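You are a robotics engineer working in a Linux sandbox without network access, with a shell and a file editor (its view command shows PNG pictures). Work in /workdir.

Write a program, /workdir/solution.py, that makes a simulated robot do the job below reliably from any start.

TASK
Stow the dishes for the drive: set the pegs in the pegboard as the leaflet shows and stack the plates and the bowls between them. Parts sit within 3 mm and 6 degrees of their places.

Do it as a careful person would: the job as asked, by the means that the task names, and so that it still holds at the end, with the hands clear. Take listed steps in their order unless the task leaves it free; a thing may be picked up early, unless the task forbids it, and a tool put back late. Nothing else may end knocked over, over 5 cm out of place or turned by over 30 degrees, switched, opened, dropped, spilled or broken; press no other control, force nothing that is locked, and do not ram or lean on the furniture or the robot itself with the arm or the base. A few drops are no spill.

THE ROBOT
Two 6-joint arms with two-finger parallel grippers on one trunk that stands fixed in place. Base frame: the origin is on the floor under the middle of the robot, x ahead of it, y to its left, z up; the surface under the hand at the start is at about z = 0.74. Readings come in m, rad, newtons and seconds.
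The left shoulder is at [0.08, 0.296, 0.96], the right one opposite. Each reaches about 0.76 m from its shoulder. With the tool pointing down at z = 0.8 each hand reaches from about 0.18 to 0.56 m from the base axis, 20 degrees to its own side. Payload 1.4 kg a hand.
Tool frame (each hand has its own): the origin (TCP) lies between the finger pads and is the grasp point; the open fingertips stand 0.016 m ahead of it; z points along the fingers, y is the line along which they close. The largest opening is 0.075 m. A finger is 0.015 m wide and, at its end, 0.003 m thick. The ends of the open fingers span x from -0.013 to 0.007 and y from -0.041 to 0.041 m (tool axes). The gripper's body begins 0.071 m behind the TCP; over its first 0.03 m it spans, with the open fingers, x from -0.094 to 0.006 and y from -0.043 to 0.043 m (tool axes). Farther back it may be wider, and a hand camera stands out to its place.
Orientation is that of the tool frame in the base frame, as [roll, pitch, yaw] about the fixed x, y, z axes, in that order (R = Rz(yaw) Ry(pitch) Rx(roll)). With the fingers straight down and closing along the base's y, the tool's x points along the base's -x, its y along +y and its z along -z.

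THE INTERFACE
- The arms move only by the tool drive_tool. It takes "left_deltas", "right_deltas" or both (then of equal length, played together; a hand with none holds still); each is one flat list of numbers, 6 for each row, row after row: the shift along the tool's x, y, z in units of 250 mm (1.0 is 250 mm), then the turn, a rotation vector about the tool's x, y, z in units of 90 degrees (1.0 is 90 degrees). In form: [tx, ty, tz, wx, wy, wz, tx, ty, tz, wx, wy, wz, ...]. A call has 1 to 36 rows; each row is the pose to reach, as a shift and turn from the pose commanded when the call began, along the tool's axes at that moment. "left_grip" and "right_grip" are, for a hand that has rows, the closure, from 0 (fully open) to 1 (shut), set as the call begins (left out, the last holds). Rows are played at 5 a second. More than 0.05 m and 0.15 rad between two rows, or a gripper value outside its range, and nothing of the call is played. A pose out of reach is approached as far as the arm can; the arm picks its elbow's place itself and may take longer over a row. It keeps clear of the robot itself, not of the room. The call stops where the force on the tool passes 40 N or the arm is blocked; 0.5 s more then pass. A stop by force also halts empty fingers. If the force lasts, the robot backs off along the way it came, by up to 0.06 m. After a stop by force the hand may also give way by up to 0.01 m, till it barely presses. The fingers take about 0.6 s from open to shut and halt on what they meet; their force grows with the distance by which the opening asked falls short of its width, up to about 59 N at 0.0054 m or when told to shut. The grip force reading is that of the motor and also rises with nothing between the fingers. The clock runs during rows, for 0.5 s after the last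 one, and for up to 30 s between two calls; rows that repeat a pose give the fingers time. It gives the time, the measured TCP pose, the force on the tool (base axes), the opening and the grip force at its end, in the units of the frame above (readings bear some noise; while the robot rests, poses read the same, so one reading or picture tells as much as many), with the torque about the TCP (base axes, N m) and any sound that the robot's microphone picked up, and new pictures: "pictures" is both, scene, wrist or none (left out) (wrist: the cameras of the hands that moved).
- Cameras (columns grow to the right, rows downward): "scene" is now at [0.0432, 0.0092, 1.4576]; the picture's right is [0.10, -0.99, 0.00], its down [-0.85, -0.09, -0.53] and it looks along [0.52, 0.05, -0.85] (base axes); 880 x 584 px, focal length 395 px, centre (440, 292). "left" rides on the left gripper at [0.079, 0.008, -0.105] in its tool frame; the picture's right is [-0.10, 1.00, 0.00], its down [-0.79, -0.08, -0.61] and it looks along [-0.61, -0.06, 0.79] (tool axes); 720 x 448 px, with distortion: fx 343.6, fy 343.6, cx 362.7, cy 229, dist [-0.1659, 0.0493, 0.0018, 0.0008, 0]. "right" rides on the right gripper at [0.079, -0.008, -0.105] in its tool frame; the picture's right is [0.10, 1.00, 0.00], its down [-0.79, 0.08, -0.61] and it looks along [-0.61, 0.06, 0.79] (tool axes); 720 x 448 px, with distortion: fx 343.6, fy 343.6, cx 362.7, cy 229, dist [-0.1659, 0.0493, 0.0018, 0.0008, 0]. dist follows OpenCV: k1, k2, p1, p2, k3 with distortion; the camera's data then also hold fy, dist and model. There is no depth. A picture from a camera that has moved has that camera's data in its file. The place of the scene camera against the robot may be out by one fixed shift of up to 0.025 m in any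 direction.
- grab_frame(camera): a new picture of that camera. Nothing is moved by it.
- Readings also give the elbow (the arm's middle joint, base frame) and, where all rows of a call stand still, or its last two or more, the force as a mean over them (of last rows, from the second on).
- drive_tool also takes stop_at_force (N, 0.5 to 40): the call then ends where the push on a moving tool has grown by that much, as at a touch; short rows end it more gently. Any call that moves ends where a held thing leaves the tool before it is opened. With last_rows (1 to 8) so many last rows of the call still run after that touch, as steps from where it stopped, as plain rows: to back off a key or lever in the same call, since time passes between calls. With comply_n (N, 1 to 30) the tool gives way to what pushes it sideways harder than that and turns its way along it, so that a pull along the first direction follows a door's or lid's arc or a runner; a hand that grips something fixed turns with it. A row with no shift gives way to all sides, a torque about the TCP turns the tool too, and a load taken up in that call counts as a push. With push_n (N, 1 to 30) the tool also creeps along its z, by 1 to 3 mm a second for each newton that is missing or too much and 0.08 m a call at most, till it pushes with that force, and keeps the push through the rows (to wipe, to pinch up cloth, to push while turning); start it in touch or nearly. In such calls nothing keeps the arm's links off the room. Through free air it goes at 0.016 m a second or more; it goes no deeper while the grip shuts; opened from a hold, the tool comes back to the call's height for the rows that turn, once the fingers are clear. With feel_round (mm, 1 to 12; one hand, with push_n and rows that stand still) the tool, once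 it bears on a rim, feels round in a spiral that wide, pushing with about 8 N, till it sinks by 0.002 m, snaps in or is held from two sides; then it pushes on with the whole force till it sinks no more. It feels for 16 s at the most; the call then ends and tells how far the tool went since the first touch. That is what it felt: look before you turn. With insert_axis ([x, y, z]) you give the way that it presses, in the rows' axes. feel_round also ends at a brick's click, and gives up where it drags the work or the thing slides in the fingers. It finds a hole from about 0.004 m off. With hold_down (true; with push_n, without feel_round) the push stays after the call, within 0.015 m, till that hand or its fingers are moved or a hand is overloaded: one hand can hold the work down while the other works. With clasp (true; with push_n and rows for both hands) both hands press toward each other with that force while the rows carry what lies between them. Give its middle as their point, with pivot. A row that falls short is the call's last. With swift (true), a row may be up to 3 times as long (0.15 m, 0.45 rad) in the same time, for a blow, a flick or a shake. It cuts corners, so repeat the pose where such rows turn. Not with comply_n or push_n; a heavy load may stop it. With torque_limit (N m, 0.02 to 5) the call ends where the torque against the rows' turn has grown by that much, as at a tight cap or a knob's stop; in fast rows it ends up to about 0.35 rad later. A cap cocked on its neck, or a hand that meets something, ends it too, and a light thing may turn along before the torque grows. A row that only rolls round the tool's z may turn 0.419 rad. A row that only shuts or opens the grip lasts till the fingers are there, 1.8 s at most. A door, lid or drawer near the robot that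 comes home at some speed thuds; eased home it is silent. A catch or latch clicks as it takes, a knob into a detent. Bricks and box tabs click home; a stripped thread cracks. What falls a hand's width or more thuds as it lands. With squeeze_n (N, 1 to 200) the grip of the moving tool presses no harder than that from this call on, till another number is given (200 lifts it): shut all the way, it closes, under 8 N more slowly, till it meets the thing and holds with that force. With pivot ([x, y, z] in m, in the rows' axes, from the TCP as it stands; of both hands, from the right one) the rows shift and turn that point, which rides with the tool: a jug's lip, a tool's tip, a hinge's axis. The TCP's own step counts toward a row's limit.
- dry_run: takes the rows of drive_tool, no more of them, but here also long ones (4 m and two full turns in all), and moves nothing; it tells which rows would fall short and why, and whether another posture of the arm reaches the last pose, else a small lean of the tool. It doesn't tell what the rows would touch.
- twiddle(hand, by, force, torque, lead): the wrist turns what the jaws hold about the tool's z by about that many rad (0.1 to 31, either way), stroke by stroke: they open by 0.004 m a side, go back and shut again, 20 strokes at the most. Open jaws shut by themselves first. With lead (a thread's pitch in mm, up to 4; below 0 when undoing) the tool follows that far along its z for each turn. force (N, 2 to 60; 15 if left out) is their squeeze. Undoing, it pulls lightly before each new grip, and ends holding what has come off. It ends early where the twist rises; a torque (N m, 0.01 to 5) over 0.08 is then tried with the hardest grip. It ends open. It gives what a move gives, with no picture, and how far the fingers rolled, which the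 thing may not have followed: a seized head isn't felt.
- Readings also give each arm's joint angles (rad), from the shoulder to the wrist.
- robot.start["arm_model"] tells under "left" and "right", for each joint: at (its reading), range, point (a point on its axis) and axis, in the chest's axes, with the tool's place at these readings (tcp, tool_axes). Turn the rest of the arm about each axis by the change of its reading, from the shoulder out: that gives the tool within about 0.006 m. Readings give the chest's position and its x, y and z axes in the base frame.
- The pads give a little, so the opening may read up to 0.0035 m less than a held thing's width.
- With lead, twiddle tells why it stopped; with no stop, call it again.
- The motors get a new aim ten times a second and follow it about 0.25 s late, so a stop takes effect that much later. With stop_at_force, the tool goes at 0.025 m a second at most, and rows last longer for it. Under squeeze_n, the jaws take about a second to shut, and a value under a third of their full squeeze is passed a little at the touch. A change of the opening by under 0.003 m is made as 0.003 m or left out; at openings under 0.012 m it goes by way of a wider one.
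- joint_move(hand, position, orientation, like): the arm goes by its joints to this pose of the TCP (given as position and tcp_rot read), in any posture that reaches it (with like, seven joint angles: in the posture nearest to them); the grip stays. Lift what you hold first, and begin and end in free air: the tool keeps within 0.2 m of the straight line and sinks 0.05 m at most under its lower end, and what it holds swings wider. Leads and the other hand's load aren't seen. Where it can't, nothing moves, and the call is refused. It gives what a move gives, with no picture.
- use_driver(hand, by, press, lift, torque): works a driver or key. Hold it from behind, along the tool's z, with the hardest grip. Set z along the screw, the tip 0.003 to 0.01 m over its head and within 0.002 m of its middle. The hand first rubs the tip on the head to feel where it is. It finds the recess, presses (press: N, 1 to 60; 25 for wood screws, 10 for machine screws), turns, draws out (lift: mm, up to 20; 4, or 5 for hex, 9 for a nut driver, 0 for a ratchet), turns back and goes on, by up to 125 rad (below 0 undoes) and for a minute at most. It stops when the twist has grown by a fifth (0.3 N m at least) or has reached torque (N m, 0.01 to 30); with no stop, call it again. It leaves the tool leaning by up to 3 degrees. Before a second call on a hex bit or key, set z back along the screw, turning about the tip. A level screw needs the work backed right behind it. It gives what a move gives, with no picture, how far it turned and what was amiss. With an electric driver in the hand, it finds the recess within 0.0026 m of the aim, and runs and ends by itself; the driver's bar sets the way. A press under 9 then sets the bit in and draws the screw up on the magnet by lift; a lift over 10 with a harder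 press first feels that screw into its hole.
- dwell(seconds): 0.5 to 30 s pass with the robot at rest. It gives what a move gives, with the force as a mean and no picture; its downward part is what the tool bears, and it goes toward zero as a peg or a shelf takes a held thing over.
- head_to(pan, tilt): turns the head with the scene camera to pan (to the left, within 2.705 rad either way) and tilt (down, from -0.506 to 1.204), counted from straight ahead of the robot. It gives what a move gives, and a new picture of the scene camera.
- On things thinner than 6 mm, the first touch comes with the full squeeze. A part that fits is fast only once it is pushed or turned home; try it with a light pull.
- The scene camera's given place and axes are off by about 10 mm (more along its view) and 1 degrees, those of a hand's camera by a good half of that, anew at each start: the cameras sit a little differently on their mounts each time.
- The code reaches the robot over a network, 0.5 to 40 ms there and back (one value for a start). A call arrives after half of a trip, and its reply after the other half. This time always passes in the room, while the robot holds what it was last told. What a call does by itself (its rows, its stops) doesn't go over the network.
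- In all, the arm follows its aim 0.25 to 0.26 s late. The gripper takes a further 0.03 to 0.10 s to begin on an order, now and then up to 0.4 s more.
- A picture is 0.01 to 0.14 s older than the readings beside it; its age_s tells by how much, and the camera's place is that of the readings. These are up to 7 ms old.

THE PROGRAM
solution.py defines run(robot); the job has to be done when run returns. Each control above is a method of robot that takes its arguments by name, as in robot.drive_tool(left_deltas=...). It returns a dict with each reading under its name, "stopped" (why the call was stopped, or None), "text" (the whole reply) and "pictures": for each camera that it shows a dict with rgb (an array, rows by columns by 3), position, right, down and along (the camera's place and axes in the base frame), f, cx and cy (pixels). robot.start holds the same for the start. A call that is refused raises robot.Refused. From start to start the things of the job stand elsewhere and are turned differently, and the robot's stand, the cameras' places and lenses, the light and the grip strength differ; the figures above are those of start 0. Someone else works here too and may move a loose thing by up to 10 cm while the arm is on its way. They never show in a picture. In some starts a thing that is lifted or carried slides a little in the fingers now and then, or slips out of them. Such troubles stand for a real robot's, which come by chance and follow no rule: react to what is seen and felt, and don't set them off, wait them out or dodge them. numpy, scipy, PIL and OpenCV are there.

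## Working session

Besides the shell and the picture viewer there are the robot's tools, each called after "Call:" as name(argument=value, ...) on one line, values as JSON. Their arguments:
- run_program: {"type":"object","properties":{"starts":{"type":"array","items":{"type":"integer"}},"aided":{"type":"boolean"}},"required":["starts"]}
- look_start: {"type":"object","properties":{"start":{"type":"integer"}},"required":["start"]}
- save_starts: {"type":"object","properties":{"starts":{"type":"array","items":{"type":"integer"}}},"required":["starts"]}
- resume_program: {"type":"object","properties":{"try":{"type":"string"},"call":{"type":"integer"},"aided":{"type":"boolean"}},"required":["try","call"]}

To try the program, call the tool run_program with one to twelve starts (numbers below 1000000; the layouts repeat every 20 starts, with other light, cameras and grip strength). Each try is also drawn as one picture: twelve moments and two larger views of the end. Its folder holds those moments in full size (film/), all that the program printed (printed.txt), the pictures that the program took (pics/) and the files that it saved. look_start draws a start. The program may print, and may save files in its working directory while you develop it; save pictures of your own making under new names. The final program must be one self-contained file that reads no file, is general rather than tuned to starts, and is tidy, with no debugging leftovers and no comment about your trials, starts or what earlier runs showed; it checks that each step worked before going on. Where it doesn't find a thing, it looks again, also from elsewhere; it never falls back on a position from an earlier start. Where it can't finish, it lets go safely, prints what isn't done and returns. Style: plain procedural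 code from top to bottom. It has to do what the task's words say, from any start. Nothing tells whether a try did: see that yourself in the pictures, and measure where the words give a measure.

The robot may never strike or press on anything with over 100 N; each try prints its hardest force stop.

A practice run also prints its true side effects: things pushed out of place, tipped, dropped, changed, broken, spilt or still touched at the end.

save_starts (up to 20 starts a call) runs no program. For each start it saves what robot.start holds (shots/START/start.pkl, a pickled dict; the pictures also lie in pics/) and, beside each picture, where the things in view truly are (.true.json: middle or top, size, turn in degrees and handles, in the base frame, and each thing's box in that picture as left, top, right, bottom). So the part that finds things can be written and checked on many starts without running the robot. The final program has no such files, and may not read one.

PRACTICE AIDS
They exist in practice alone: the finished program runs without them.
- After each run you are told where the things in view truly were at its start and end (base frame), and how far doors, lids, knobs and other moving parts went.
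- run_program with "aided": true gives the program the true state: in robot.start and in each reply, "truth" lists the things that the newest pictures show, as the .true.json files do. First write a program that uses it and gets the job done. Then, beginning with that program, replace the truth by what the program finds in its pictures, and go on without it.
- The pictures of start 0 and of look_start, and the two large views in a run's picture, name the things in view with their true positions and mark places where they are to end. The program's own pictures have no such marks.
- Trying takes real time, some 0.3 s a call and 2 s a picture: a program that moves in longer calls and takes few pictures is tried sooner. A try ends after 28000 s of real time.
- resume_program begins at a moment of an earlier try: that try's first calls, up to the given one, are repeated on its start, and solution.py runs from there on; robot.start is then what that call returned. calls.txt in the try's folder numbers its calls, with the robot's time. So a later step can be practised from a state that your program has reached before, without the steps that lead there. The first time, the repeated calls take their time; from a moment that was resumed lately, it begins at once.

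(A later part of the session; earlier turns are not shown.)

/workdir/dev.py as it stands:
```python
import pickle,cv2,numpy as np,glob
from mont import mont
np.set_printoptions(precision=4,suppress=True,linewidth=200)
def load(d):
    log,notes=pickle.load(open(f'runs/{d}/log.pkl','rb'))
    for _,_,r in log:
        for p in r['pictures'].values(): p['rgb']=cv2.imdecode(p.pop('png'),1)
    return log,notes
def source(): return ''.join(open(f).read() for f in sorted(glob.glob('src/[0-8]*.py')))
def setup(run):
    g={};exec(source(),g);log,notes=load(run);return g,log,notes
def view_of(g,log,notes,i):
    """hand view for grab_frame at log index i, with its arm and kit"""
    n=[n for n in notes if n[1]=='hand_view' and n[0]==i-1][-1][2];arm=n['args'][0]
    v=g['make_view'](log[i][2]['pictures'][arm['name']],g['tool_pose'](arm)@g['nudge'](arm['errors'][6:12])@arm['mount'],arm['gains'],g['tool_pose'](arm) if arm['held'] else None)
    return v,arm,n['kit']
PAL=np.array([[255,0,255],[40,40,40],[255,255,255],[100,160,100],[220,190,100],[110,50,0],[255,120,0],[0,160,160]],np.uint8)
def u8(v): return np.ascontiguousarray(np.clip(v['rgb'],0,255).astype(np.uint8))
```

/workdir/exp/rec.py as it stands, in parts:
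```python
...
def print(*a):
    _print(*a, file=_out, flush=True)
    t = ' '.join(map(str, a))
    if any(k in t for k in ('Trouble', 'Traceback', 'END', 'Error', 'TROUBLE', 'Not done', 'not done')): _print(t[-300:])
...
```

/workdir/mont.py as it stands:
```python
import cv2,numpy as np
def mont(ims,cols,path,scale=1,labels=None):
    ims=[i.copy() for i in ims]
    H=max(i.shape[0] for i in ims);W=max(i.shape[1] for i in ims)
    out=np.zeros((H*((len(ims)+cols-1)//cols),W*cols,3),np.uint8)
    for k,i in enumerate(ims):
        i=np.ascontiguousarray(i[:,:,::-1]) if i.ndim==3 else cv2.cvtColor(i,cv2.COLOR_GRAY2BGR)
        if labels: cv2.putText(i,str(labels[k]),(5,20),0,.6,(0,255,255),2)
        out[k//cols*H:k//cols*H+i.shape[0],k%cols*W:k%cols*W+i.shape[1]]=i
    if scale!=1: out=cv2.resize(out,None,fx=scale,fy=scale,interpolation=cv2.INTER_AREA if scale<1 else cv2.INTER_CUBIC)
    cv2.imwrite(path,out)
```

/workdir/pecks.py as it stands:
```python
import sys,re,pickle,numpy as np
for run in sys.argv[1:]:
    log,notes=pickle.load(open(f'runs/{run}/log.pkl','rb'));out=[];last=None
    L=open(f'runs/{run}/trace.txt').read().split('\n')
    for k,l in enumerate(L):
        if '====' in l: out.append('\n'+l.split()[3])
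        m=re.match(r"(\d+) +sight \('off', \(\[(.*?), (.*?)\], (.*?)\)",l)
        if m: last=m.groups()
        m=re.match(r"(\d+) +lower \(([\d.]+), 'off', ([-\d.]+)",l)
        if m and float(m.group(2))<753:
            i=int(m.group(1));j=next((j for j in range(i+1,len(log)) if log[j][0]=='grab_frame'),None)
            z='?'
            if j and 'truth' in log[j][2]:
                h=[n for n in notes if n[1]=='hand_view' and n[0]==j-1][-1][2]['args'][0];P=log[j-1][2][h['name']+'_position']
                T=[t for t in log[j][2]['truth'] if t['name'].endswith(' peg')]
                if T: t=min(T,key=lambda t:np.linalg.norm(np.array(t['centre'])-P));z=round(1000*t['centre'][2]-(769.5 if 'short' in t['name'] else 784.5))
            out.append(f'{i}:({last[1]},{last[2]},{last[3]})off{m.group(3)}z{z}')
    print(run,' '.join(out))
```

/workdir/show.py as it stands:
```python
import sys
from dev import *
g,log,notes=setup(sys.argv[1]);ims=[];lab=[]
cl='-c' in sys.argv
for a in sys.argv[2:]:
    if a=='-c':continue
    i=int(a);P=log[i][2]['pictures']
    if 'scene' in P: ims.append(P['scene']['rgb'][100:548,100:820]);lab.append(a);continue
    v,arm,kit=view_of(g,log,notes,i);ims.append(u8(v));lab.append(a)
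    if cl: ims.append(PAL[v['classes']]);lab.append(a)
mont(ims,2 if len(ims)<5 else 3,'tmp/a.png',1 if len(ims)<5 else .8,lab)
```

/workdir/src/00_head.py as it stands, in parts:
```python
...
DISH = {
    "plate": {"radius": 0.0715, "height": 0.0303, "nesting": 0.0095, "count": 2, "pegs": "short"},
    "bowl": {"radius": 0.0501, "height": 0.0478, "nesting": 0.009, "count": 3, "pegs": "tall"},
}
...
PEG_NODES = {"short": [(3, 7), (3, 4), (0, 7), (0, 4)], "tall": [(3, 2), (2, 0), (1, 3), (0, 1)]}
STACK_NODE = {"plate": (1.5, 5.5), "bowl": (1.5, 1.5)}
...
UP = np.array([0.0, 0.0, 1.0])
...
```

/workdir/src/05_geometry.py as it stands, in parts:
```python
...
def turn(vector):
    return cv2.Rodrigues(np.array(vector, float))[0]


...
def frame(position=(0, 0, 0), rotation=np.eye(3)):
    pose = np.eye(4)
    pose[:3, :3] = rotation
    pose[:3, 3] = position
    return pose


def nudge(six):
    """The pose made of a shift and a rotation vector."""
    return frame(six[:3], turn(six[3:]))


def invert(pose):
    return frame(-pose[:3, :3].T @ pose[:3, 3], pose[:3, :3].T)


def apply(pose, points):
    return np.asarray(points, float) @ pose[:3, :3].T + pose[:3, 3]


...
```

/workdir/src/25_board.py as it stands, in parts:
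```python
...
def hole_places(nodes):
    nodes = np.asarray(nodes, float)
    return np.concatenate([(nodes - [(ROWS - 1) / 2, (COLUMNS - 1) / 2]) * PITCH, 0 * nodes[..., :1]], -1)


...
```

Call:
run_program(starts=[0,1,2,3,5,13,16,19], aided=true)

```text
start 0: the program ran to its end; ended at 748 s after 588 calls; force stops 0; side effects: none; picture: runs/018_start0/film.png
truly, at the start (base frame, m): dish pegboard middle [0.53, 0.131, 0.747], turned -89.0 degrees; short peg middle [0.362, 0.232, 0.771], turned -88.0 degrees; short peg middle [0.365, 0.153, 0.771], turned -88.0 degrees; short peg middle [0.366, 0.113, 0.771], turned -88.0 degrees; short peg middle [0.371, -0.007, 0.771], turned -88.0 degrees; tall peg middle [0.363, 0.192, 0.786], turned -88.0 degrees; tall peg middle [0.368, 0.073, 0.786], turned -88.0 degrees; tall peg middle [0.37, 0.033, 0.786], turned -88.0 degrees; tall peg middle [0.373, -0.047, 0.786], turned -88.0 degrees; camping plate middle [0.411, 0.399, 0.755], turned -100.0 degrees; camping plate middle [0.584, 0.402, 0.755], turned -91.0 degrees; camping bowl middle [0.385, -0.168, 0.764], turned -89.0 degrees; camping bowl middle [0.542, -0.254, 0.764], turned -100.0 degrees; camping bowl middle [0.589, -0.129, 0.764], turned -94.0 degrees; door side cookie middle [0.44, -0.465, 0.801], turned -90.0 degrees; window side cookie middle [0.515, -0.465, 0.801], turned 90.0 degrees
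truly, at the end (base frame, m): dish pegboard middle [0.53, 0.131, 0.747], turned -89.0 degrees; short peg middle [0.467, 0.27, 0.769], turned -140.0 degrees; short peg middle [0.469, 0.149, 0.769], turned -59.0 degrees; short peg middle [0.59, 0.153, 0.769], turned -60.0 degrees; short peg middle [0.587, 0.272, 0.769], turned -31.0 degrees; tall peg middle [0.511, 0.111, 0.784], turned -77.0 degrees; tall peg middle [0.592, 0.072, 0.784], turned -77.0 degrees; tall peg middle [0.554, -0.009, 0.784], turned -85.0 degrees; tall peg middle [0.473, 0.029, 0.784], turned -78.0 degrees; camping plate middle [0.528, 0.212, 0.769], turned -152.0 degrees; camping plate middle [0.529, 0.21, 0.778], turned -137.0 degrees; camping bowl middle [0.53, 0.051, 0.778], turned -77.0 degrees; camping bowl middle [0.531, 0.051, 0.788], turned -63.0 degrees; camping bowl middle [0.531, 0.051, 0.798], turned -83.0 degrees; door side cookie middle [0.44, -0.465, 0.801], turned -90.0 degrees; window side cookie middle [0.515, -0.465, 0.801], turned 90.0 degrees
Trouble: the tall peg does not sit in its place
END t=748 real=1222

start 1: the program ran to its end; ended at 590 s after 438 calls; force stops 0; side effects: none; picture: runs/018_start1/film.png
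truly, at the start (base frame, m): dish pegboard middle [0.552, -0.03, 0.747], turned -91.0 degrees; short peg middle [0.386, 0.086, 0.771], turned -98.0 degrees; short peg middle [0.375, 0.007, 0.771], turned -98.0 degrees; short peg middle [0.37, -0.033, 0.771], turned -98.0 degrees; short peg middle [0.354, -0.152, 0.771], turned -98.0 degrees; tall peg middle [0.381, 0.046, 0.786], turned -98.0 degrees; tall peg middle [0.365, -0.073, 0.786], turned -98.0 degrees; tall peg middle [0.36, -0.112, 0.786], turned -98.0 degrees; tall peg middle [0.349, -0.192, 0.786], turned -98.0 degrees; camping plate middle [0.404, 0.231, 0.755], turned -89.0 degrees; camping plate middle [0.596, 0.268, 0.755], turned -78.0 degrees; camping bowl middle [0.376, -0.312, 0.764], turned -87.0 degrees; camping bowl middle [0.578, -0.414, 0.764], turned -80.0 degrees; camping bowl middle [0.519, -0.28, 0.764], turned -93.0 degrees; peg holder middle [0.367, -0.053, 0.748], turned -98.0 degrees
truly, at the end (base frame, m): dish pegboard middle [0.552, -0.03, 0.747], turned -91.0 degrees; short peg middle [0.614, 0.109, 0.769], turned -62.0 degrees; short peg middle [0.494, 0.111, 0.769], turned -72.0 degrees; short peg middle [0.612, -0.01, 0.769], turned -99.0 degrees; short peg middle [0.493, -0.009, 0.769], turned -54.0 degrees; tall peg middle [0.571, -0.17, 0.784], turned -125.0 degrees; tall peg middle [0.532, -0.05, 0.784], turned -107.0 degrees; tall peg middle [0.612, -0.091, 0.784], turned -107.0 degrees; tall peg middle [0.491, -0.129, 0.784], turned -98.0 degrees; camping plate middle [0.555, 0.05, 0.778], turned -81.0 degrees; camping plate middle [0.554, 0.05, 0.769], turned -107.0 degrees; camping bowl middle [0.55, -0.11, 0.798], turned -52.0 degrees; camping bowl middle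 [0.55, -0.111, 0.788], turned -45.0 degrees; camping bowl middle [0.55, -0.111, 0.778], turned -74.0 degrees; door side cookie middle [0.44, -0.615, 0.801], turned -90.0 degrees
Trouble: the bowl is not where it was
END t=590 real=935

start 2: the program ran to its end; ended at 627 s after 484 calls; force stops 0; side effects: none; picture: runs/018_start2/film.png
truly, at the start (base frame, m): dish pegboard middle [0.501, 0.124, 0.747], turned -93.0 degrees; short peg middle [0.359, 0.263, 0.771], turned -91.0 degrees; short peg middle [0.358, 0.183, 0.771], turned -91.0 degrees; short peg middle [0.357, 0.143, 0.771], turned -91.0 degrees; short peg middle [0.354, 0.023, 0.771], turned -91.0 degrees; tall peg middle [0.358, 0.223, 0.786], turned -91.0 degrees; tall peg middle [0.356, 0.103, 0.786], turned -91.0 degrees; tall peg middle [0.355, 0.063, 0.786], turned -91.0 degrees; tall peg middle [0.353, -0.017, 0.786], turned -91.0 degrees; camping plate middle [0.347, 0.437, 0.755], turned -82.0 degrees; camping plate middle [0.547, 0.438, 0.755], turned 20.0 degrees; camping bowl middle [0.342, -0.127, 0.764], turned -89.0 degrees; camping bowl middle [0.418, -0.272, 0.764], turned -80.0 degrees; camping bowl middle [0.487, -0.114, 0.764], turned -90.0 degrees; door side cookie middle [0.39, -0.465, 0.801], turned -90.0 degrees; window side cookie middle [0.465, -0.465, 0.801], turned 90.0 degrees
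truly, at the end (base frame, m): dish pegboard middle [0.501, 0.124, 0.747], turned -93.0 degrees; short peg middle [0.45, 0.268, 0.769], turned -140.0 degrees; short peg middle [0.562, 0.141, 0.769], turned -59.0 degrees; short peg middle [0.442, 0.148, 0.769], turned -59.0 degrees; short peg middle [0.569, 0.261, 0.769], turned -95.0 degrees; tall peg middle [0.48, 0.106, 0.784], turned -58.0 degrees; tall peg middle [0.513, -0.017, 0.784], turned -85.0 degrees; tall peg middle [0.435, 0.028, 0.784], turned -85.0 degrees; tall peg middle [0.557, 0.061, 0.784], turned -68.0 degrees; camping plate middle [0.506, 0.205, 0.778], turned -174.0 degrees; camping plate middle [0.507, 0.204, 0.769], turned -31.0 degrees; camping bowl middle [0.494, 0.046, 0.778], turned -82.0 degrees; camping bowl middle [0.495, 0.045, 0.798], turned -49.0 degrees; camping bowl middle [0.495, 0.046, 0.788], turned -39.0 degrees; door side cookie middle [0.39, -0.465, 0.801], turned -90.0 degrees; window side cookie middle [0.465, -0.465, 0.801], turned 90.0 degrees
END t=627 real=996

start 3: the program ran to its end; ended at 571 s after 417 calls; force stops 0; side effects: none; picture: runs/018_start3/film.png
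truly, at the start (base frame, m): dish pegboard middle [0.547, -0.046, 0.747], turned -88.0 degrees; short peg middle [0.386, 0.088, 0.771], turned -95.0 degrees; short peg middle [0.379, 0.008, 0.771], turned -95.0 degrees; short peg middle [0.376, -0.032, 0.771], turned -95.0 degrees; short peg middle [0.367, -0.151, 0.771], turned -95.0 degrees; tall peg middle [0.383, 0.048, 0.786], turned -95.0 degrees; tall peg middle [0.373, -0.072, 0.786], turned -95.0 degrees; tall peg middle [0.37, -0.112, 0.786], turned -95.0 degrees; tall peg middle [0.364, -0.191, 0.786], turned -95.0 degrees; camping plate middle [0.399, 0.246, 0.755], turned -92.0 degrees; camping plate middle [0.677, 0.231, 0.755], turned 72.0 degrees; camping bowl middle [0.379, -0.308, 0.764], turned -96.0 degrees; camping bowl middle [0.517, -0.42, 0.764], turned -75.0 degrees; camping bowl middle [0.576, -0.286, 0.764], turned -86.0 degrees; peg holder middle [0.375, -0.052, 0.748], turned -95.0 degrees; door side cookie middle [0.44, -0.615, 0.801], turned -90.0 degrees
truly, at the end (base frame, m): dish pegboard middle [0.548, -0.046, 0.747], turned -88.0 degrees; short peg middle [0.603, 0.095, 0.769], turned -66.0 degrees; short peg middle [0.483, 0.092, 0.769], turned -69.0 degrees; short peg middle [0.487, -0.028, 0.769], turned -95.0 degrees; short peg middle [0.607, -0.025, 0.769], turned -66.0 degrees; tall peg middle [0.572, -0.185, 0.784], turned -129.0 degrees; tall peg middle [0.528, -0.067, 0.784], turned -102.0 degrees; tall peg middle [0.609, -0.104, 0.784], turned -101.0 degrees; tall peg middle [0.491, -0.148, 0.784], turned -93.0 degrees; camping plate middle [0.544, 0.034, 0.769], turned -138.0 degrees; camping plate middle [0.545, 0.033, 0.778], turned 57.0 degrees; camping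 bowl middle [0.548, -0.124, 0.798], turned -51.0 degrees; camping bowl middle [0.549, -0.125, 0.788], turned -46.0 degrees; camping bowl middle [0.549, -0.125, 0.778], turned -66.0 degrees; door side cookie middle [0.44, -0.615, 0.801], turned -90.0 degrees; window side cookie middle [0.515, -0.615, 0.801], turned 90.0 degrees
Trouble: the bowl does not sit in its place
Trouble: no bowl was found within reach
Trouble: no bowl was found within reach
Trouble: no bowl was found within reach

                                                            ~~~~^^^^^^^^^^^^^^^^^^^^^^^^^
  File "solution.py", line 1252, in g
    r = f(*a, **k)
  File "solution.py", line 845, in plan
    raise Trouble(f"no {NAME[kind]} was found within reach")
<run_path>.Trouble: no bowl was found within reach

END t=570 real=879

start 5: the program ran to its end; ended at 9 s after 9 calls; force stops 0; side effects: none; picture: runs/018_start5/film.png
truly, at the start (base frame, m): dish pegboard middle [0.624, 0.168, 0.747], turned -97.0 degrees; short peg middle [0.47, 0.295, 0.771], turned -99.0 degrees; short peg middle [0.458, 0.216, 0.771], turned -99.0 degrees; short peg middle [0.452, 0.177, 0.771], turned -99.0 degrees; short peg middle [0.433, 0.058, 0.771], turned -99.0 degrees; tall peg middle [0.464, 0.256, 0.786], turned -99.0 degrees; tall peg middle [0.445, 0.137, 0.786], turned -99.0 degrees; tall peg middle [0.439, 0.098, 0.786], turned -99.0 degrees; tall peg middle [0.427, 0.018, 0.786], turned -99.0 degrees; camping plate middle [0.479, 0.48, 0.755], turned -92.0 degrees; camping plate middle [0.684, 0.474, 0.755], turned -62.0 degrees; camping bowl middle [0.442, -0.077, 0.764], turned -91.0 degrees; camping bowl middle [0.583, -0.226, 0.764], turned -59.0 degrees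; camping bowl middle [0.598, -0.08, 0.764], turned -91.0 degrees; door side cookie middle [0.49, -0.415, 0.801], turned -90.0 degrees; peg holder middle [0.448, 0.157, 0.748], turned -99.0 degrees
truly, at the end (base frame, m): dish pegboard middle [0.624, 0.168, 0.747], turned -97.0 degrees; short peg middle [0.47, 0.295, 0.771], turned -99.0 degrees; short peg middle [0.458, 0.216, 0.771], turned -99.0 degrees; short peg middle [0.452, 0.177, 0.771], turned -99.0 degrees; short peg middle [0.433, 0.058, 0.771], turned -99.0 degrees; tall peg middle [0.464, 0.256, 0.786], turned -99.0 degrees; tall peg middle [0.445, 0.137, 0.786], turned -99.0 degrees; tall peg middle [0.439, 0.098, 0.786], turned -99.0 degrees; tall peg middle [0.427, 0.018, 0.786], turned -99.0 degrees; camping plate middle [0.479, 0.48, 0.755], turned -92.0 degrees; camping plate middle [0.684, 0.474, 0.755], turned -62.0 degrees; camping bowl middle [0.442, -0.077, 0.764], turned -91.0 degrees; camping bowl middle [0.583, -0.226, 0.764], turned -59.0 degrees; camping bowl middle [0.598, -0.08, 0.764], turned -91.0 degrees; door side cookie middle [0.49, -0.415, 0.801], turned -90.0 degrees; window side cookie middle [0.565, -0.415, 0.801], turned 90.0 degrees
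in(REC)
    ~~~~^^^^^
  File "solution.py", line 1232, in run
    first_look(kit)
    ~~~~~~~~~~^^^^^
  File "solution.py", line 1252, in g
    r = f(*a, **k)
  File "solution.py", line 906, in first_look
    raise Trouble("the pegboard was not found")
<run_path>.Trouble: the pegboard was not found

END t=9 real=16

start 13: the program ran to its end; ended at 571 s after 435 calls; force stops 0; side effects: none; picture: runs/018_start13/film.png
truly, at the start (base frame, m): dish pegboard middle [0.468, 0.076, 0.747], turned -91.0 degrees; short peg middle [0.333, 0.192, 0.771], turned -90.0 degrees; short peg middle [0.333, 0.112, 0.771], turned -90.0 degrees; short peg middle [0.333, 0.072, 0.771], turned -90.0 degrees; short peg middle [0.333, -0.048, 0.771], turned -90.0 degrees; tall peg middle [0.333, 0.152, 0.786], turned -90.0 degrees; tall peg middle [0.333, 0.032, 0.786], turned -90.0 degrees; tall peg middle [0.333, -0.008, 0.786], turned -90.0 degrees; tall peg middle [0.333, -0.088, 0.786], turned -90.0 degrees; camping plate middle [0.318, 0.371, 0.755], turned -98.0 degrees; camping plate middle [0.506, 0.366, 0.755], turned -98.0 degrees; camping bowl middle [0.338, -0.183, 0.764], turned -83.0 degrees; camping bowl middle [0.39, -0.332, 0.764], turned 34.0 degrees; camping bowl middle [0.556, -0.209, 0.764], turned -75.0 degrees; peg holder middle [0.333, 0.052, 0.748], turned -90.0 degrees
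truly, at the end (base frame, m): dish pegboard middle [0.468, 0.076, 0.747], turned -91.0 degrees; short peg middle [0.411, 0.217, 0.769], turned -145.0 degrees; short peg middle [0.408, 0.097, 0.769], turned -73.0 degrees; short peg middle [0.531, 0.214, 0.769], turned -55.0 degrees; short peg middle [0.529, 0.095, 0.769], turned -64.0 degrees; tall peg middle [0.448, 0.056, 0.784], turned -109.0 degrees; tall peg middle [0.527, 0.015, 0.784], turned -73.0 degrees; tall peg middle [0.406, -0.023, 0.785], turned -100.0 degrees; tall peg middle [0.485, -0.065, 0.784], turned -91.0 degrees; camping plate middle [0.471, 0.156, 0.778], turned 171.0 degrees; camping plate middle [0.47, 0.157, 0.769], turned -136.0 degrees; camping bowl middle [0.464, -0.007, 0.778], turned -75.0 degrees; camping bowl middle [0.465, -0.007, 0.798], turned 106.0 degrees; camping bowl middle [0.464, -0.007, 0.788], turned -49.0 degrees; door side cookie middle [0.34, -0.515, 0.801], turned -90.0 degrees; window side cookie middle [0.415, -0.515, 0.801], turned 90.0 degrees
Trouble: the bowl does not sit in its place
Trouble: no bowl was found within reach
Trouble: no bowl was found within reach
Trouble: no bowl was found within reach

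                                                            ~~~~^^^^^^^^^^^^^^^^^^^^^^^^^
  File "solution.py", line 1252, in g
    r = f(*a, **k)
  File "solution.py", line 845, in plan
    raise Trouble(f"no {NAME[kind]} was found within reach")
<run_path>.Trouble: no bowl was found within reach

END t=571 real=908

start 16: the program ran to its end; ended at 627 s after 479 calls; force stops 0; side effects: none; picture: runs/018_start16/film.png
truly, at the start (base frame, m): dish pegboard middle [0.534, -0.043, 0.747], turned -86.0 degrees; short peg middle [0.386, 0.083, 0.771], turned -93.0 degrees; short peg middle [0.382, 0.003, 0.771], turned -93.0 degrees; short peg middle [0.381, -0.037, 0.771], turned -93.0 degrees; short peg middle [0.375, -0.156, 0.771], turned -93.0 degrees; tall peg middle [0.384, 0.043, 0.786], turned -93.0 degrees; tall peg middle [0.379, -0.077, 0.786], turned -93.0 degrees; tall peg middle [0.377, -0.116, 0.786], turned -93.0 degrees; tall peg middle [0.373, -0.196, 0.786], turned -93.0 degrees; camping plate middle [0.402, 0.269, 0.755], turned -86.0 degrees; camping plate middle [0.599, 0.227, 0.755], turned 85.0 degrees; camping bowl middle [0.41, -0.289, 0.764], turned -91.0 degrees; camping bowl middle [0.504, -0.429, 0.764], turned 38.0 degrees; camping bowl middle [0.602, -0.286, 0.764], turned -92.0 degrees; peg holder middle [0.38, -0.057, 0.748], turned -93.0 degrees
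truly, at the end (base frame, m): dish pegboard middle [0.535, -0.043, 0.747], turned -86.0 degrees; short peg middle [0.593, -0.019, 0.769], turned -91.0 degrees; short peg middle [0.464, 0.092, 0.769], turned -70.0 degrees; short peg middle [0.584, 0.101, 0.769], turned -62.0 degrees; short peg middle [0.474, -0.028, 0.769], turned -61.0 degrees; tall peg middle [0.482, -0.147, 0.784], turned -115.0 degrees; tall peg middle [0.565, -0.181, 0.784], turned -115.0 degrees; tall peg middle [0.599, -0.099, 0.784], turned -108.0 degrees; tall peg middle [0.516, -0.065, 0.784], turned -79.0 degrees; camping plate middle [0.529, 0.039, 0.778], turned -120.0 degrees; camping plate middle [0.529, 0.038, 0.769], turned 60.0 degrees; camping bowl middle [0.538, -0.124, 0.798], turned -79.0 degrees; camping bowl middle [0.539, -0.124, 0.788], turned 69.0 degrees; camping bowl middle [0.539, -0.123, 0.778], turned -80.0 degrees; door side cookie middle [0.44, -0.615, 0.801], turned -90.0 degrees; window side cookie middle [0.515, -0.615, 0.801], turned 90.0 degrees
Trouble: the bowl does not sit in its place
Trouble: no bowl was found within reach
Trouble: no bowl was found within reach
Trouble: no bowl was found within reach

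                                                            ~~~~^^^^^^^^^^^^^^^^^^^^^^^^^
  File "solution.py", line 1252, in g
    r = f(*a, **k)
  File "solution.py", line 845, in plan
    raise Trouble(f"no {NAME[kind]} was found within reach")
<run_path>.Trouble: no bowl was found within reach

END t=626 real=972

start 19: the program ran to its end; ended at 613 s after 448 calls; force stops 0; side effects: none; picture: runs/018_start19/film.png
truly, at the start (base frame, m): dish pegboard middle [0.621, 0.085, 0.747], turned -95.0 degrees; short peg middle [0.402, 0.233, 0.771], turned -80.0 degrees; short peg middle [0.416, 0.154, 0.771], turned -80.0 degrees; short peg middle [0.423, 0.115, 0.771], turned -80.0 degrees; short peg middle [0.444, -0.003, 0.771], turned -80.0 degrees; tall peg middle [0.409, 0.194, 0.786], turned -80.0 degrees; tall peg middle [0.43, 0.075, 0.786], turned -80.0 degrees; tall peg middle [0.437, 0.036, 0.786], turned -80.0 degrees; tall peg middle [0.451, -0.043, 0.786], turned -80.0 degrees; camping plate middle [0.457, 0.358, 0.755], turned -82.0 degrees; camping plate middle [0.643, 0.361, 0.755], turned -78.0 degrees; camping bowl middle [0.503, -0.189, 0.764], turned 165.0 degrees; camping bowl middle [0.557, -0.34, 0.764], turned -161.0 degrees; camping bowl middle [0.663, -0.193, 0.764], turned -65.0 degrees; peg holder middle [0.427, 0.095, 0.748], turned -80.0 degrees
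truly, at the end (base frame, m): dish pegboard middle [0.621, 0.085, 0.747], turned -95.0 degrees; short peg middle [0.683, 0.099, 0.769], turned -90.0 degrees; short peg middle [0.574, 0.23, 0.769], turned -41.0 degrees; short peg middle [0.694, 0.218, 0.769], turned -77.0 degrees; short peg middle [0.563, 0.11, 0.769], turned -113.0 degrees; tall peg middle [0.676, 0.019, 0.784], turned -87.0 degrees; tall peg middle [0.553, -0.01, 0.784], turned -78.0 degrees; tall peg middle [0.629, -0.057, 0.784], turned -104.0 degrees; tall peg middle [0.6, 0.067, 0.784], turned -50.0 degrees; camping plate middle [0.628, 0.165, 0.769], turned -125.0 degrees; camping plate middle [0.629, 0.165, 0.778], turned -113.0 degrees; camping bowl middle [0.613, 0.006, 0.778], turned 154.0 degrees; camping bowl middle [0.615, 0.005, 0.798], turned -124.0 degrees; camping bowl middle [0.614, 0.005, 0.788], turned -61.0 degrees; door side cookie middle [0.49, -0.515, 0.801], turned -90.0 degrees; window side cookie middle [0.565, -0.515, 0.801], turned 90.0 degrees
Trouble: the bowl is not where it was
END t=613 real=914
```

```bash
cd /workdir && cat > ev.py <<'EOF'
import sys,pickle,glob,numpy as np
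from dev import source
exec(source())
for d in sorted(sum((glob.glob('runs/'+a+'*') for a in sys.argv[1:]),[]),key=lambda d:(d[:9],len(d),d)):
    try: log,notes=pickle.load(open(d+'/log.pkl','rb'))
    except Exception as e: print(d,e);continue
    T=[r['truth'] for n,kw,r in log if 'truth' in r and 'scene' in r['pictures']]
    if not T: print(d,'no truth');continue
    T=T[-1];T=T['things'] if isinstance(T,dict) else T
    f=lambda n:np.array([t['centre'] for t in T if n in t['name']])
    b=[t for t in T if 'pegboard' in t['name']][0];B=frame([*b['centre'][:2],.754],turn(np.radians(b['yaw']+90)*UP))
    N=hole_places(PEG_NODES['short']+PEG_NODES['tall']);P=f(' peg')[:,:];P=np.array([t['centre'] for t in T if t['name'] in('short peg','tall peg')])
    for _ in range(2):
        L=apply(invert(B),P);k=np.linalg.norm(L[:,None,:2]-N[None,:,:2],axis=2).argmin(1)
        x=least_squares(lambda x:np.r_[(apply(B@nudge([x[0],x[1],0,0,0,x[2]]),N[k])-P)[:,:2].ravel()/.0005,x[:2]/.0004,x[2]/.006],np.zeros(3),loss='soft_l1').x;B=B@nudge([x[0],x[1],0,0,0,x[2]])
    e=np.linalg.norm((apply(invert(B),P)-N[k])[:,:2],axis=1)*1000
    o='%s pegs %d max %.1f z %s'%(d[5:],len(P),e.max(),sorted(set(np.round(P[:,2]*1000).astype(int).tolist())))
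    for kind in DISH:
        D=apply(invert(B),f(kind));D=D[D[:,2].argsort()];E=(D-hole_places(STACK_NODE[kind]))*1000
        o+=' | '+' '.join('%.1f@%d'%(np.hypot(*x[:2]),round(x[2])) for x in E)+' (%.1f,%.1f)'%tuple(E[:,:2].mean(0))
    print(o)
EOF
python3 ev.py 018; python3 pecks.py 018_start0 018_start1 018_start2 018_start3 018_start13 018_start16 018_start19; for s in 3 13 16; do grep -B2 -A1 -m1 Trouble runs/018_start$s/trace.txt | cut -c1-150; done; grep CHECK runs/018_start2/trace.txt
```

```text
018_start0 pegs 8 max 1.0 z [769, 784] | 1.3@15 1.0@24 (0.1,0.2) | 2.4@24 1.4@34 1.4@44 (-1.7,0.2)
018_start1 pegs 8 max 0.8 z [769, 784] | 0.7@15 1.7@24 (1.2,-0.1) | 1.8@24 1.8@34 1.4@44 (-1.4,-0.8)
018_start2 pegs 8 max 0.7 z [769, 784] | 1.3@15 0.7@24 (0.8,0.2) | 2.6@24 1.8@34 1.3@44 (-1.6,0.9)
018_start3 pegs 8 max 0.7 z [769, 784] | 1.0@15 0.8@24 (-0.5,-0.2) | 1.6@24 1.6@34 3.0@44 (-1.3,1.5)
018_start5 pegs 8 max 73.5 z [771, 786] | 223.2@1 267.5@1 (30.4,221.9) | 188.9@10 338.5@10 206.6@10 (69.9,-222.8)
018_start13 pegs 8 max 0.7 z [769, 784, 785] | 1.3@15 1.3@24 (0.7,0.8) | 3.7@24 3.7@34 3.1@44 (-2.1,-2.8)
018_start16 pegs 8 max 0.8 z [769, 784] | 1.5@15 2.5@24 (0.5,1.9) | 1.6@24 1.8@34 2.7@44 (-1.9,-0.5)
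018_start19 pegs 8 max 0.8 z [769, 784] | 1.1@15 0.9@24 (-0.3,0.8) | 1.8@24 0.4@34 0.7@44 (-0.4,0.5)
018_start0 
short 89:(0.2,-0.5,-10.9)off0.3z0 
short 113:(-0.5,0.2,-6.0)off4.1z10 140:(0.4,-0.2,-9.1)off3.0z0 
short 170:(0.0,-0.5,-8.1)off-1.3z0 
short 194:(0.3,0.2,-9.4)off2.1z0 
tall 237:(0.7,0.4,-10.1)off0.8z0 
tall 271:(0.1,0.4,-5.9)off3.1z4 
tall 307:(0.3,-0.6,-6.6)off1.5z2 
tall 345:(0.5,-0.4,-7.7)off-1.0z0 
tall 390:(0.1,0.5,-5.4)off-1.7z0 
plate 
plate 
bowl 
bowl 
bowl
018_start1 
short 43:(-0.1,0.1,-5.2)off1.6z0 
short 72:(0.3,-0.7,-5.6)off0.9z0 
short 96:(-0.3,-0.1,-5.3)off-0.8z0 
short 130:(-0.5,-0.5,-7.7)off5.5z10 141:(0.3,-0.4,-6.6)off-2.2z0 
tall 180:(0.4,0.2,-3.6)off-0.5z2 
tall 208:(-0.1,0.8,-8.3)off-0.7z0 
tall 233:(0.3,0.6,-8.0)off0.4z0 
tall 256:(-0.6,-0.0,-10.6)off-0.7z0 
plate 
plate 
bowl 
bowl 
bowl 
bowl
018_start2 
short 56:(0.0,-0.2,-6.6)off-1.9z0 
short 89:(-0.7,-0.1,-4.6)off-1.8z0 
short 122:(0.3,-0.3,-8.1)off0.9z0 
short 146:(-0.0,0.5,-9.1)off-0.8z0 
tall 173:(0.4,0.1,-10.0)off2.2z0 
tall 202:(0.3,-0.3,-6.1)off0.4z0 
tall 230:(0.0,-0.4,-5.5)off-4.5z0 
tall 264:(-0.1,-0.3,-7.8)off-0.7z0 
plate 
plate 
bowl 
bowl 
bowl
018_start3 
short 49:(0.1,0.6,-5.2)off-0.7z0 
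short 73:(-0.4,0.0,-9.1)off0.7z0 
short 104:(-0.1,-0.2,-6.6)off-1.4z0 
short 137:(-0.4,-0.1,-9.4)off4.8z10 142:(-0.7,0.4,-3.4)off-0.4z0 
tall 166:(0.0,0.4,-8.8)off2.3z0 
tall 188:(-0.2,-0.0,-6.8)off-0.3z2 
tall 212:(-0.1,-0.2,-8.9)off-1.5z0 
tall 239:(0.0,-0.7,-7.4)off-1.3z0 
plate 
plate 
bowl 
bowl 
bowl 
bowl 
bowl 
bowl
018_start13 
short 58:(-0.0,0.4,-8.0)off0.3z0 
short 96:(0.5,-0.1,-5.7)off0.2z0 
short 137:(-0.2,0.4,-7.9)off0.6z0 
short 162:(0.3,-0.5,-6.9)off-0.9z0 
tall 191:(-0.2,-0.1,-4.6)off1.0z2 
tall 215:(0.3,-0.7,-7.7)off-0.9z0 
tall 237:(-0.6,0.3,-9.1)off0.6z0 
tall 261:(-0.4,0.6,-7.0)off0.3z0 
plate 
plate 
bowl 
bowl 
bowl 
bowl 
bowl 
bowl
018_start16 
short 42:(-0.3,-0.1,-6.0)off0.0z2 
short 83:(-0.0,-0.7,-6.1)off6.0z10 94:(-0.3,-0.6,-3.5)off0.9z0 
short 121:(0.0,-0.5,-6.3)off0.1z0 
short 156:(-0.4,0.4,-7.3)off-0.2z0 
tall 183:(-0.3,0.1,-6.0)off4.9z10 209:(0.4,-0.2,-2.5)off5.1z10 228:(0.5,0.3,-6.9)off4.4z0 
tall 254:(-0.2,0.4,-8.7)off0.1z0 
tall 287:(-0.3,0.7,-6.9)off-0.3z0 
tall 313:(0.5,-0.1,-8.1)off2.3z0 
plate 
plate 
bowl 
bowl 
bowl 
bowl 
bowl 
bowl
018_start19 
short 40:(-0.3,0.1,-13.9)off2.4z0 
short 75:(-0.6,-0.4,-8.7)off2.1z0 
short 99:(0.2,-0.2,-4.7)off-0.5z0 
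short 122:(0.3,0.5,-5.8)off0.6z2 
tall 158:(-0.0,0.3,-8.6)off1.7z0 
tall 183:(-0.3,0.7,-8.4)off2.4z0 
tall 217:(-0.3,-0.2,-8.7)off0.8z0 
tall 244:(0.3,-0.4,-10.1)off-0.8z0 
plate 
plate 
bowl 
bowl 
bowl 
bowl
413    track_board ([1.6, -2.4, 0.4], [0.0, -0.0, -0.1])
413    CHECK [-2.5, 2.0, 2.8] [-0.4, 0.1] 0.89
Trouble: the bowl does not sit in its place
413 recover 
431    track_board ([-1.1, 2.2, 0.9], [-0.0, 0.0, 0.2])
431    CHECK [-1.9, -2.9, 2.1] [-0.5, -0.3] 0.92
Trouble: the bowl does not sit in its place
431 recover 
475    track_board ([-0.3, 2.5, 0.8], [0.0, 0.0, 0.2])
475    CHECK [-3.0, -1.8, 2.5] [-0.5, -0.2] 0.92
Trouble: the bowl does not sit in its place
475 recover 
62    CHECK [0.4, -0.0, -0.5] [0.1, 0.2] 1.0
95    CHECK [-0.1, 0.2, -0.1] [0.1, 0.1] 0.95
128    CHECK [-0.1, 0.4, -0.1] [0.4, 0.1] 0.95
152    CHECK [-0.3, 0.1, 0.4] [-0.1, 0.1] 0.96
179    CHECK [-1.1, 0.4, 1.6] [-0.5, 0.0] 0.74
208    CHECK [-0.9, 0.4, 0.7] [0.4, -0.4] 0.76
236    CHECK [-0.1, 0.2, -0.1] [0.3, -0.0] 0.86
270    CHECK [2.1, -1.7, 0.9] [-2.3, 2.0] 0.84
307    CHECK [0.9, -0.3, -0.4] [-0.6, -0.3] 0.72
355    CHECK [0.2, 0.1, -0.7] [-0.7, -0.3] 0.72
396    CHECK [-3.1, 1.4, 0.3] [-1.0, 0.0] 0.8
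433    CHECK [-2.4, 1.6, 1.9] [-0.7, -0.3] 0.83
482    CHECK [-1.4, 0.6, 2.1] [-0.2, -0.4] 0.86
```

```bash
cd /workdir && for s in 1 19; do grep -B4 -A6 -m1 Trouble runs/018_start$s/trace.txt | cut -c1-200; done;  grep -B16 -A12 -m1 Trouble runs/018_start0/trace.txt | grep -v find_board| cut -c1-200; cat runs/018_start5/trace.txt | head
```

```text
335    CHECK [1.3, -0.5, -0.6] [-0.4, -0.2] 0.78
335 transfer ======== bowl t=446 real=683
335    plan ('right', 1.8, [507.1, -299.8, 788.1], [539.7, -129.4, 801.8], -9.0)
339    find_upright []
Trouble: the bowl is not where it was
339 recover 
341    find_board (9, ([0.2, 0.0, -0.1], [0.0, 0.0, 0.0]))
341    find_upright 2
341    find_upright 8
341    find_upright 1
341    find_upright 3
331    CHECK [0.1, -0.1, -1.0] [-0.6, -0.2] 0.77
331 transfer ======== bowl t=460 real=663
331    plan ('right', 2.5, [498.7, -200.2, 788.2], [613.3, -7.9, 801.8], -18.0)
335    find_upright []
Trouble: the bowl is not where it was
335 recover 
337    find_board (9, ([0.3, -0.1, -0.1], [0.0, 0.0, -0.0]))
337    find_upright 2
337    find_upright 8
337    find_upright 1
337    find_upright 3
268    track_board ([0.1, -0.5, 0.3], [-0.0, 0.0, -0.0])
268    sight ('off', ([0.1, 0.4], -5.9), 'thing', [1.5, -1.4, 16.9], 'axis', [-0.2, 0.9], 'hold', [28.6, -0.3, 51.7], 0.55)
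271    lower (748.2, 'off', 3.1, [572.5, 0.4, 751.3])
271 settle ([1.2, -1.2], -9.1)
272    settle ([0.9, -0.4], -4.6)
273    track_board ([0.2, -0.0, -0.8], [0.0, 0.0, -0.0])
273    sight ('off', ([-3.4, 2.3], 8.6), 'thing', [0.7, -0.5, 2.4], 'axis', [0.3, 0.5], 'hold', [28.5, -0.2, 51.8], 0.48)
275    track_board ([-1.1, -0.5, -1.5], [0.1, 0.2, -0.1])
275    sight ('off', ([-4.2, 2.9], 11.8), 'thing', [0.4, -0.3, -0.8], 'axis', [0.4, 0.5], 'hold', [28.7, -0.2, 51.6], 0.29)
275 let_go [569.9, 0.3, 753.0]
277    set_fingers (31.6, 0.1)
279    track_board ([5.1, -1.1, 1.0], [-0.1, -0.1, 0.1])
279    CHECK [-3.3, 1.3, 2.4] [0.6, -0.5] 0.87
Trouble: the tall peg does not sit in its place
279 recover 
281    find_upright 7
281    find_upright 8
281    find_upright 2
281    find_upright 3
281    survey [('t', [391.8, -34.1]), ('t', [569.9, 5.2]), ('t', [382.2, 205.9]), ('p', [428.4, 412.0]), ('p', [601.0, 415.1]), ('b', [403.4, -154.5]), ('b', [607.0, -116.2]), ('b', [559.7, -241.1])]
281 transfer ======== tall t=368 real=582
281    plan ('right', 1.3, [569.9, 5.2, 755.9], [571.7, 4.8, 754.0], -35.0)
284    find_upright [[1.5, -2.0, -3.2]]
285 settle ([0.0, 1.5], -0.8)
286    settle ([0.8, 0.3], -1.3)
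0    make_arm None
0    make_arm None
2 first_look None
3    find_board (6, ([84.8, 134.2, 15.5], [0.7, 0.2, -6.9]))
5    find_board (8, ([80.8, 135.4, 12.2], [0.5, 0.4, -6.8]))
7    find_board (17, ([87.0, 135.0, 20.5], [0.9, 0.1, -6.7]))
9    find_board (16, ([80.7, 138.0, 19.4], [0.9, 0.2, -6.6]))
Traceback (most recent call last):
  File "solution.py", line 1318, in run
    main(REC)
```

```bash
cd /workdir && cat > dishes.sh <<'EOF'
#!/bin/bash
for r in "$@"; do echo $r; awk '/transfer ====/{k=$4} (k=="plate"||k=="bowl"){ if($2=="sight"){last=$0} if($2=="lower"){lo=$5} if($2=="CHECK"){sub(/.*.thing., /,"",last); sub(/.hold., /,"",last); $1="";$2=""; print k, last, "lo", lo, "=>", $0; lo=""} }' runs/$r/trace.txt | sed "s/, /,/g; s/'//g; s/  */ /g"; done
EOF
chmod +x dishes.sh; ./dishes.sh 018_start{0,1,2,3,13,16,19}; grep "survey" runs/018_start1/trace.txt runs/018_start19/trace.txt | sed 's/.*(.p.[^)]*)//' | cut -c1-200;  python3 show.py 018_start1 339 341 -c
```

```text
018_start0
plate [1.1,-0.5,0.7],axis,[0.5,-1.1],[1.7,-64.9,34.8],0.78) lo 1.9,=> [-0.1,0.7,-0.2] [-0.5,-0.2] 0.91
plate [1.1,0.1,2.6],axis,[0.8,1.7],[1.6,63.8,36.8],0.69) lo => [0.3,-0.5,-0.6] [-0.4,-0.1] 0.76
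bowl [0.6,-0.3,1.1],axis,[2.1,0.1],[6.0,-45.2,29.6],0.63) lo 2.4,=> [-2.0,-0.2,-0.1] [-0.7,0.1] 0.73
bowl [0.1,-0.4,0.6],axis,[0.6,1.2],[5.1,-44.4,27.8],0.7) lo => [-1.9,-1.0,1.5] [-0.4,-0.4] 0.88
bowl [0.3,0.5,3.6],axis,[1.1,0.0],[5.3,43.9,26.2],0.53) lo => [-2.1,0.0,3.3] [-0.2,0.3] 0.87
018_start1
plate [0.8,-1.3,2.6],axis,[1.6,-1.1],[1.3,63.6,35.9],0.76) lo 1.9,=> [0.1,0.0,0.1] [-0.6,-0.2] 0.85
plate [-0.9,0.8,-0.9],axis,[1.9,-1.6],[3.2,63.5,34.9],0.72) lo => [1.3,-0.5,-0.6] [-0.4,-0.2] 0.78
bowl [1.4,0.6,3.3],axis,[2.1,0.9],[0.5,-44.6,26.0],0.67) lo 2.4,=> [-1.4,-1.2,-0.1] [-0.6,-0.2] 0.83
bowl [1.0,0.8,2.3],axis,[1.2,0.9],[1.2,-44.6,28.4],0.63) lo => [-2.5,-1.9,1.0] [-0.6,-0.2] 0.88
bowl [0.8,-0.4,1.4],axis,[2.1,-0.4],[2.4,43.7,26.9],0.53) lo => [-2.2,-0.7,2.8] [-0.4,0.1] 0.96
018_start2
plate [1.1,-1.3,2.5],axis,[1.5,-1.9],[3.3,63.4,37.4],0.65) lo 1.6,=> [0.9,-0.3,-0.4] [-0.6,-0.3] 0.72
plate [1.8,-1.2,3.6],axis,[0.8,0.5],[4.7,62.2,44.1],0.62) lo => [0.2,0.1,-0.7] [-0.7,-0.3] 0.72
bowl [-0.1,0.1,0.8],axis,[2.1,-0.7],[1.2,-45.3,29.6],0.6) lo 2.1,=> [-3.1,1.4,0.3] [-1.0,0.0] 0.8
bowl [1.0,-0.7,1.2],axis,[-0.3,-1.6],[1.2,44.5,27.1],0.55) lo => [-2.4,1.6,1.9] [-0.7,-0.3] 0.83
bowl [0.3,0.8,1.8],axis,[0.3,-1.1],[4.3,-44.2,26.6],0.72) lo => [-1.4,0.6,2.1] [-0.2,-0.4] 0.86
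018_start3
plate [0.3,1.3,2.6],axis,[1.1,0.3],[7.4,-63.6,35.5],0.81) lo 2.4,=> [-0.6,0.6,-0.1] [-0.5,-0.3] 0.75
plate [0.4,-0.2,1.4],axis,[2.1,1.1],[7.8,63.2,33.3],0.54) lo => [0.3,-0.9,-0.9] [-0.5,-0.1] 0.76
bowl [1.0,0.6,1.2],axis,[1.4,-1.4],[1.3,44.6,28.3],0.57) lo 2.5,=> [-1.1,1.5,0.6] [-0.8,0.1] 0.74
bowl [-0.6,-0.6,-0.4],axis,[2.1,2.2],[1.6,-44.3,28.4],0.62) lo => [-1.7,0.7,0.9] [-0.7,-0.2] 0.86
bowl [0.5,-0.3,3.4],axis,[2.0,-2.7],[1.7,43.9,25.5],0.54) lo => [-2.5,2.0,2.8] [-0.4,0.1] 0.89
018_start13
plate [0.9,-0.6,2.0],axis,[0.7,-0.6],[1.7,63.6,36.0],0.67) lo 1.5,=> [0.7,0.4,-0.7] [-0.6,-0.2] 0.76
plate [1.2,-0.4,2.4],axis,[1.4,-1.3],[3.7,63.4,37.4],0.66) lo => [1.4,0.3,-1.1] [-0.6,-0.2] 0.76
bowl [1.2,-1.4,3.5],axis,[3.1,1.0],[0.5,-44.1,25.8],0.63) lo 2.7,=> [-2.0,-3.2,-0.2] [-0.6,-0.0] 0.77
bowl [0.9,0.7,2.4],axis,[0.3,2.6],[1.8,-44.3,28.3],0.75) lo => [-2.1,-2.7,1.2] [-0.4,-0.3] 0.87
bowl [-0.8,-0.3,0.4],axis,[0.9,2.2],[1.1,-44.2,27.4],0.74) lo => [-1.9,-2.9,2.1] [-0.5,-0.3] 0.92
018_start16
plate [0.2,0.2,2.6],axis,[1.3,-1.7],[2.0,63.2,37.4],0.83) lo 2.4,=> [0.4,1.1,-1.1] [-0.6,-0.0] 0.92
plate [0.5,0.4,0.6],axis,[0.5,-3.0],[1.3,63.5,35.6],0.8) lo => [0.4,1.9,-1.0] [-0.8,-0.1] 0.95
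bowl [1.1,0.3,2.3],axis,[2.2,-0.6],[1.0,44.5,28.3],0.6) lo 2.8,=> [-2.0,0.3,0.8] [-0.7,0.0] 0.68
bowl [0.6,0.3,1.3],axis,[1.3,0.7],[1.0,-44.3,25.5],0.62) lo => [-1.8,-1.3,1.6] [-0.6,-0.3] 0.91
bowl [0.6,-0.6,1.3],axis,[1.6,0.2],[1.8,-44.4,27.7],0.56) lo => [-3.0,-1.8,2.5] [-0.5,-0.2] 0.92
018_start19
plate [-0.3,0.1,0.5],axis,[0.9,0.4],[0.9,63.4,34.7],0.68) lo 1.9,=> [-0.4,0.3,-0.5] [-0.7,-0.2] 0.74
plate [0.7,-0.9,1.6],axis,[-0.4,-0.3],[0.3,63.6,34.6],0.64) lo => [0.1,-0.1,-1.0] [-0.6,-0.2] 0.77
bowl [0.3,1.0,2.2],axis,[1.4,0.3],[4.0,44.4,26.4],0.59) lo 2.1,=> [-1.6,1.1,2.0] [-0.7,-0.2] 0.72
bowl [0.8,-0.1,2.4],axis,[-0.8,1.2],[4.5,44.3,28.0],0.42) lo => [-2.0,0.1,3.0] [-0.5,-0.3] 0.85
bowl [1.1,0.5,2.0],axis,[-0.7,-1.3],[7.7,-44.4,24.3],0.63) lo => [-0.2,-0.5,2.7] [-0.2,-0.3] 0.82
, ('b', [507.1, -299.8]), ('b', [566.8, -433.1]), ('b', [365.1, -332.1])]
runs/018_start1/trace.txt:341    survey [('b', [566.8, -433.2]), ('b', [365.1, -332.1]), ('b', [584.8, -322.1])]
runs/018_start1/trace.txt:438    survey []
, ('b', [498.7, -200.2]), ('b', [550.0, -352.3]), ('b', [658.4, -206.7])]
runs/018_start19/trace.txt:337    survey [('b', [418.6, -170.0]), ('b', [549.9, -352.3]), ('b', [658.5, -206.7])]
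runs/018_start19/trace.txt:448    survey []
```

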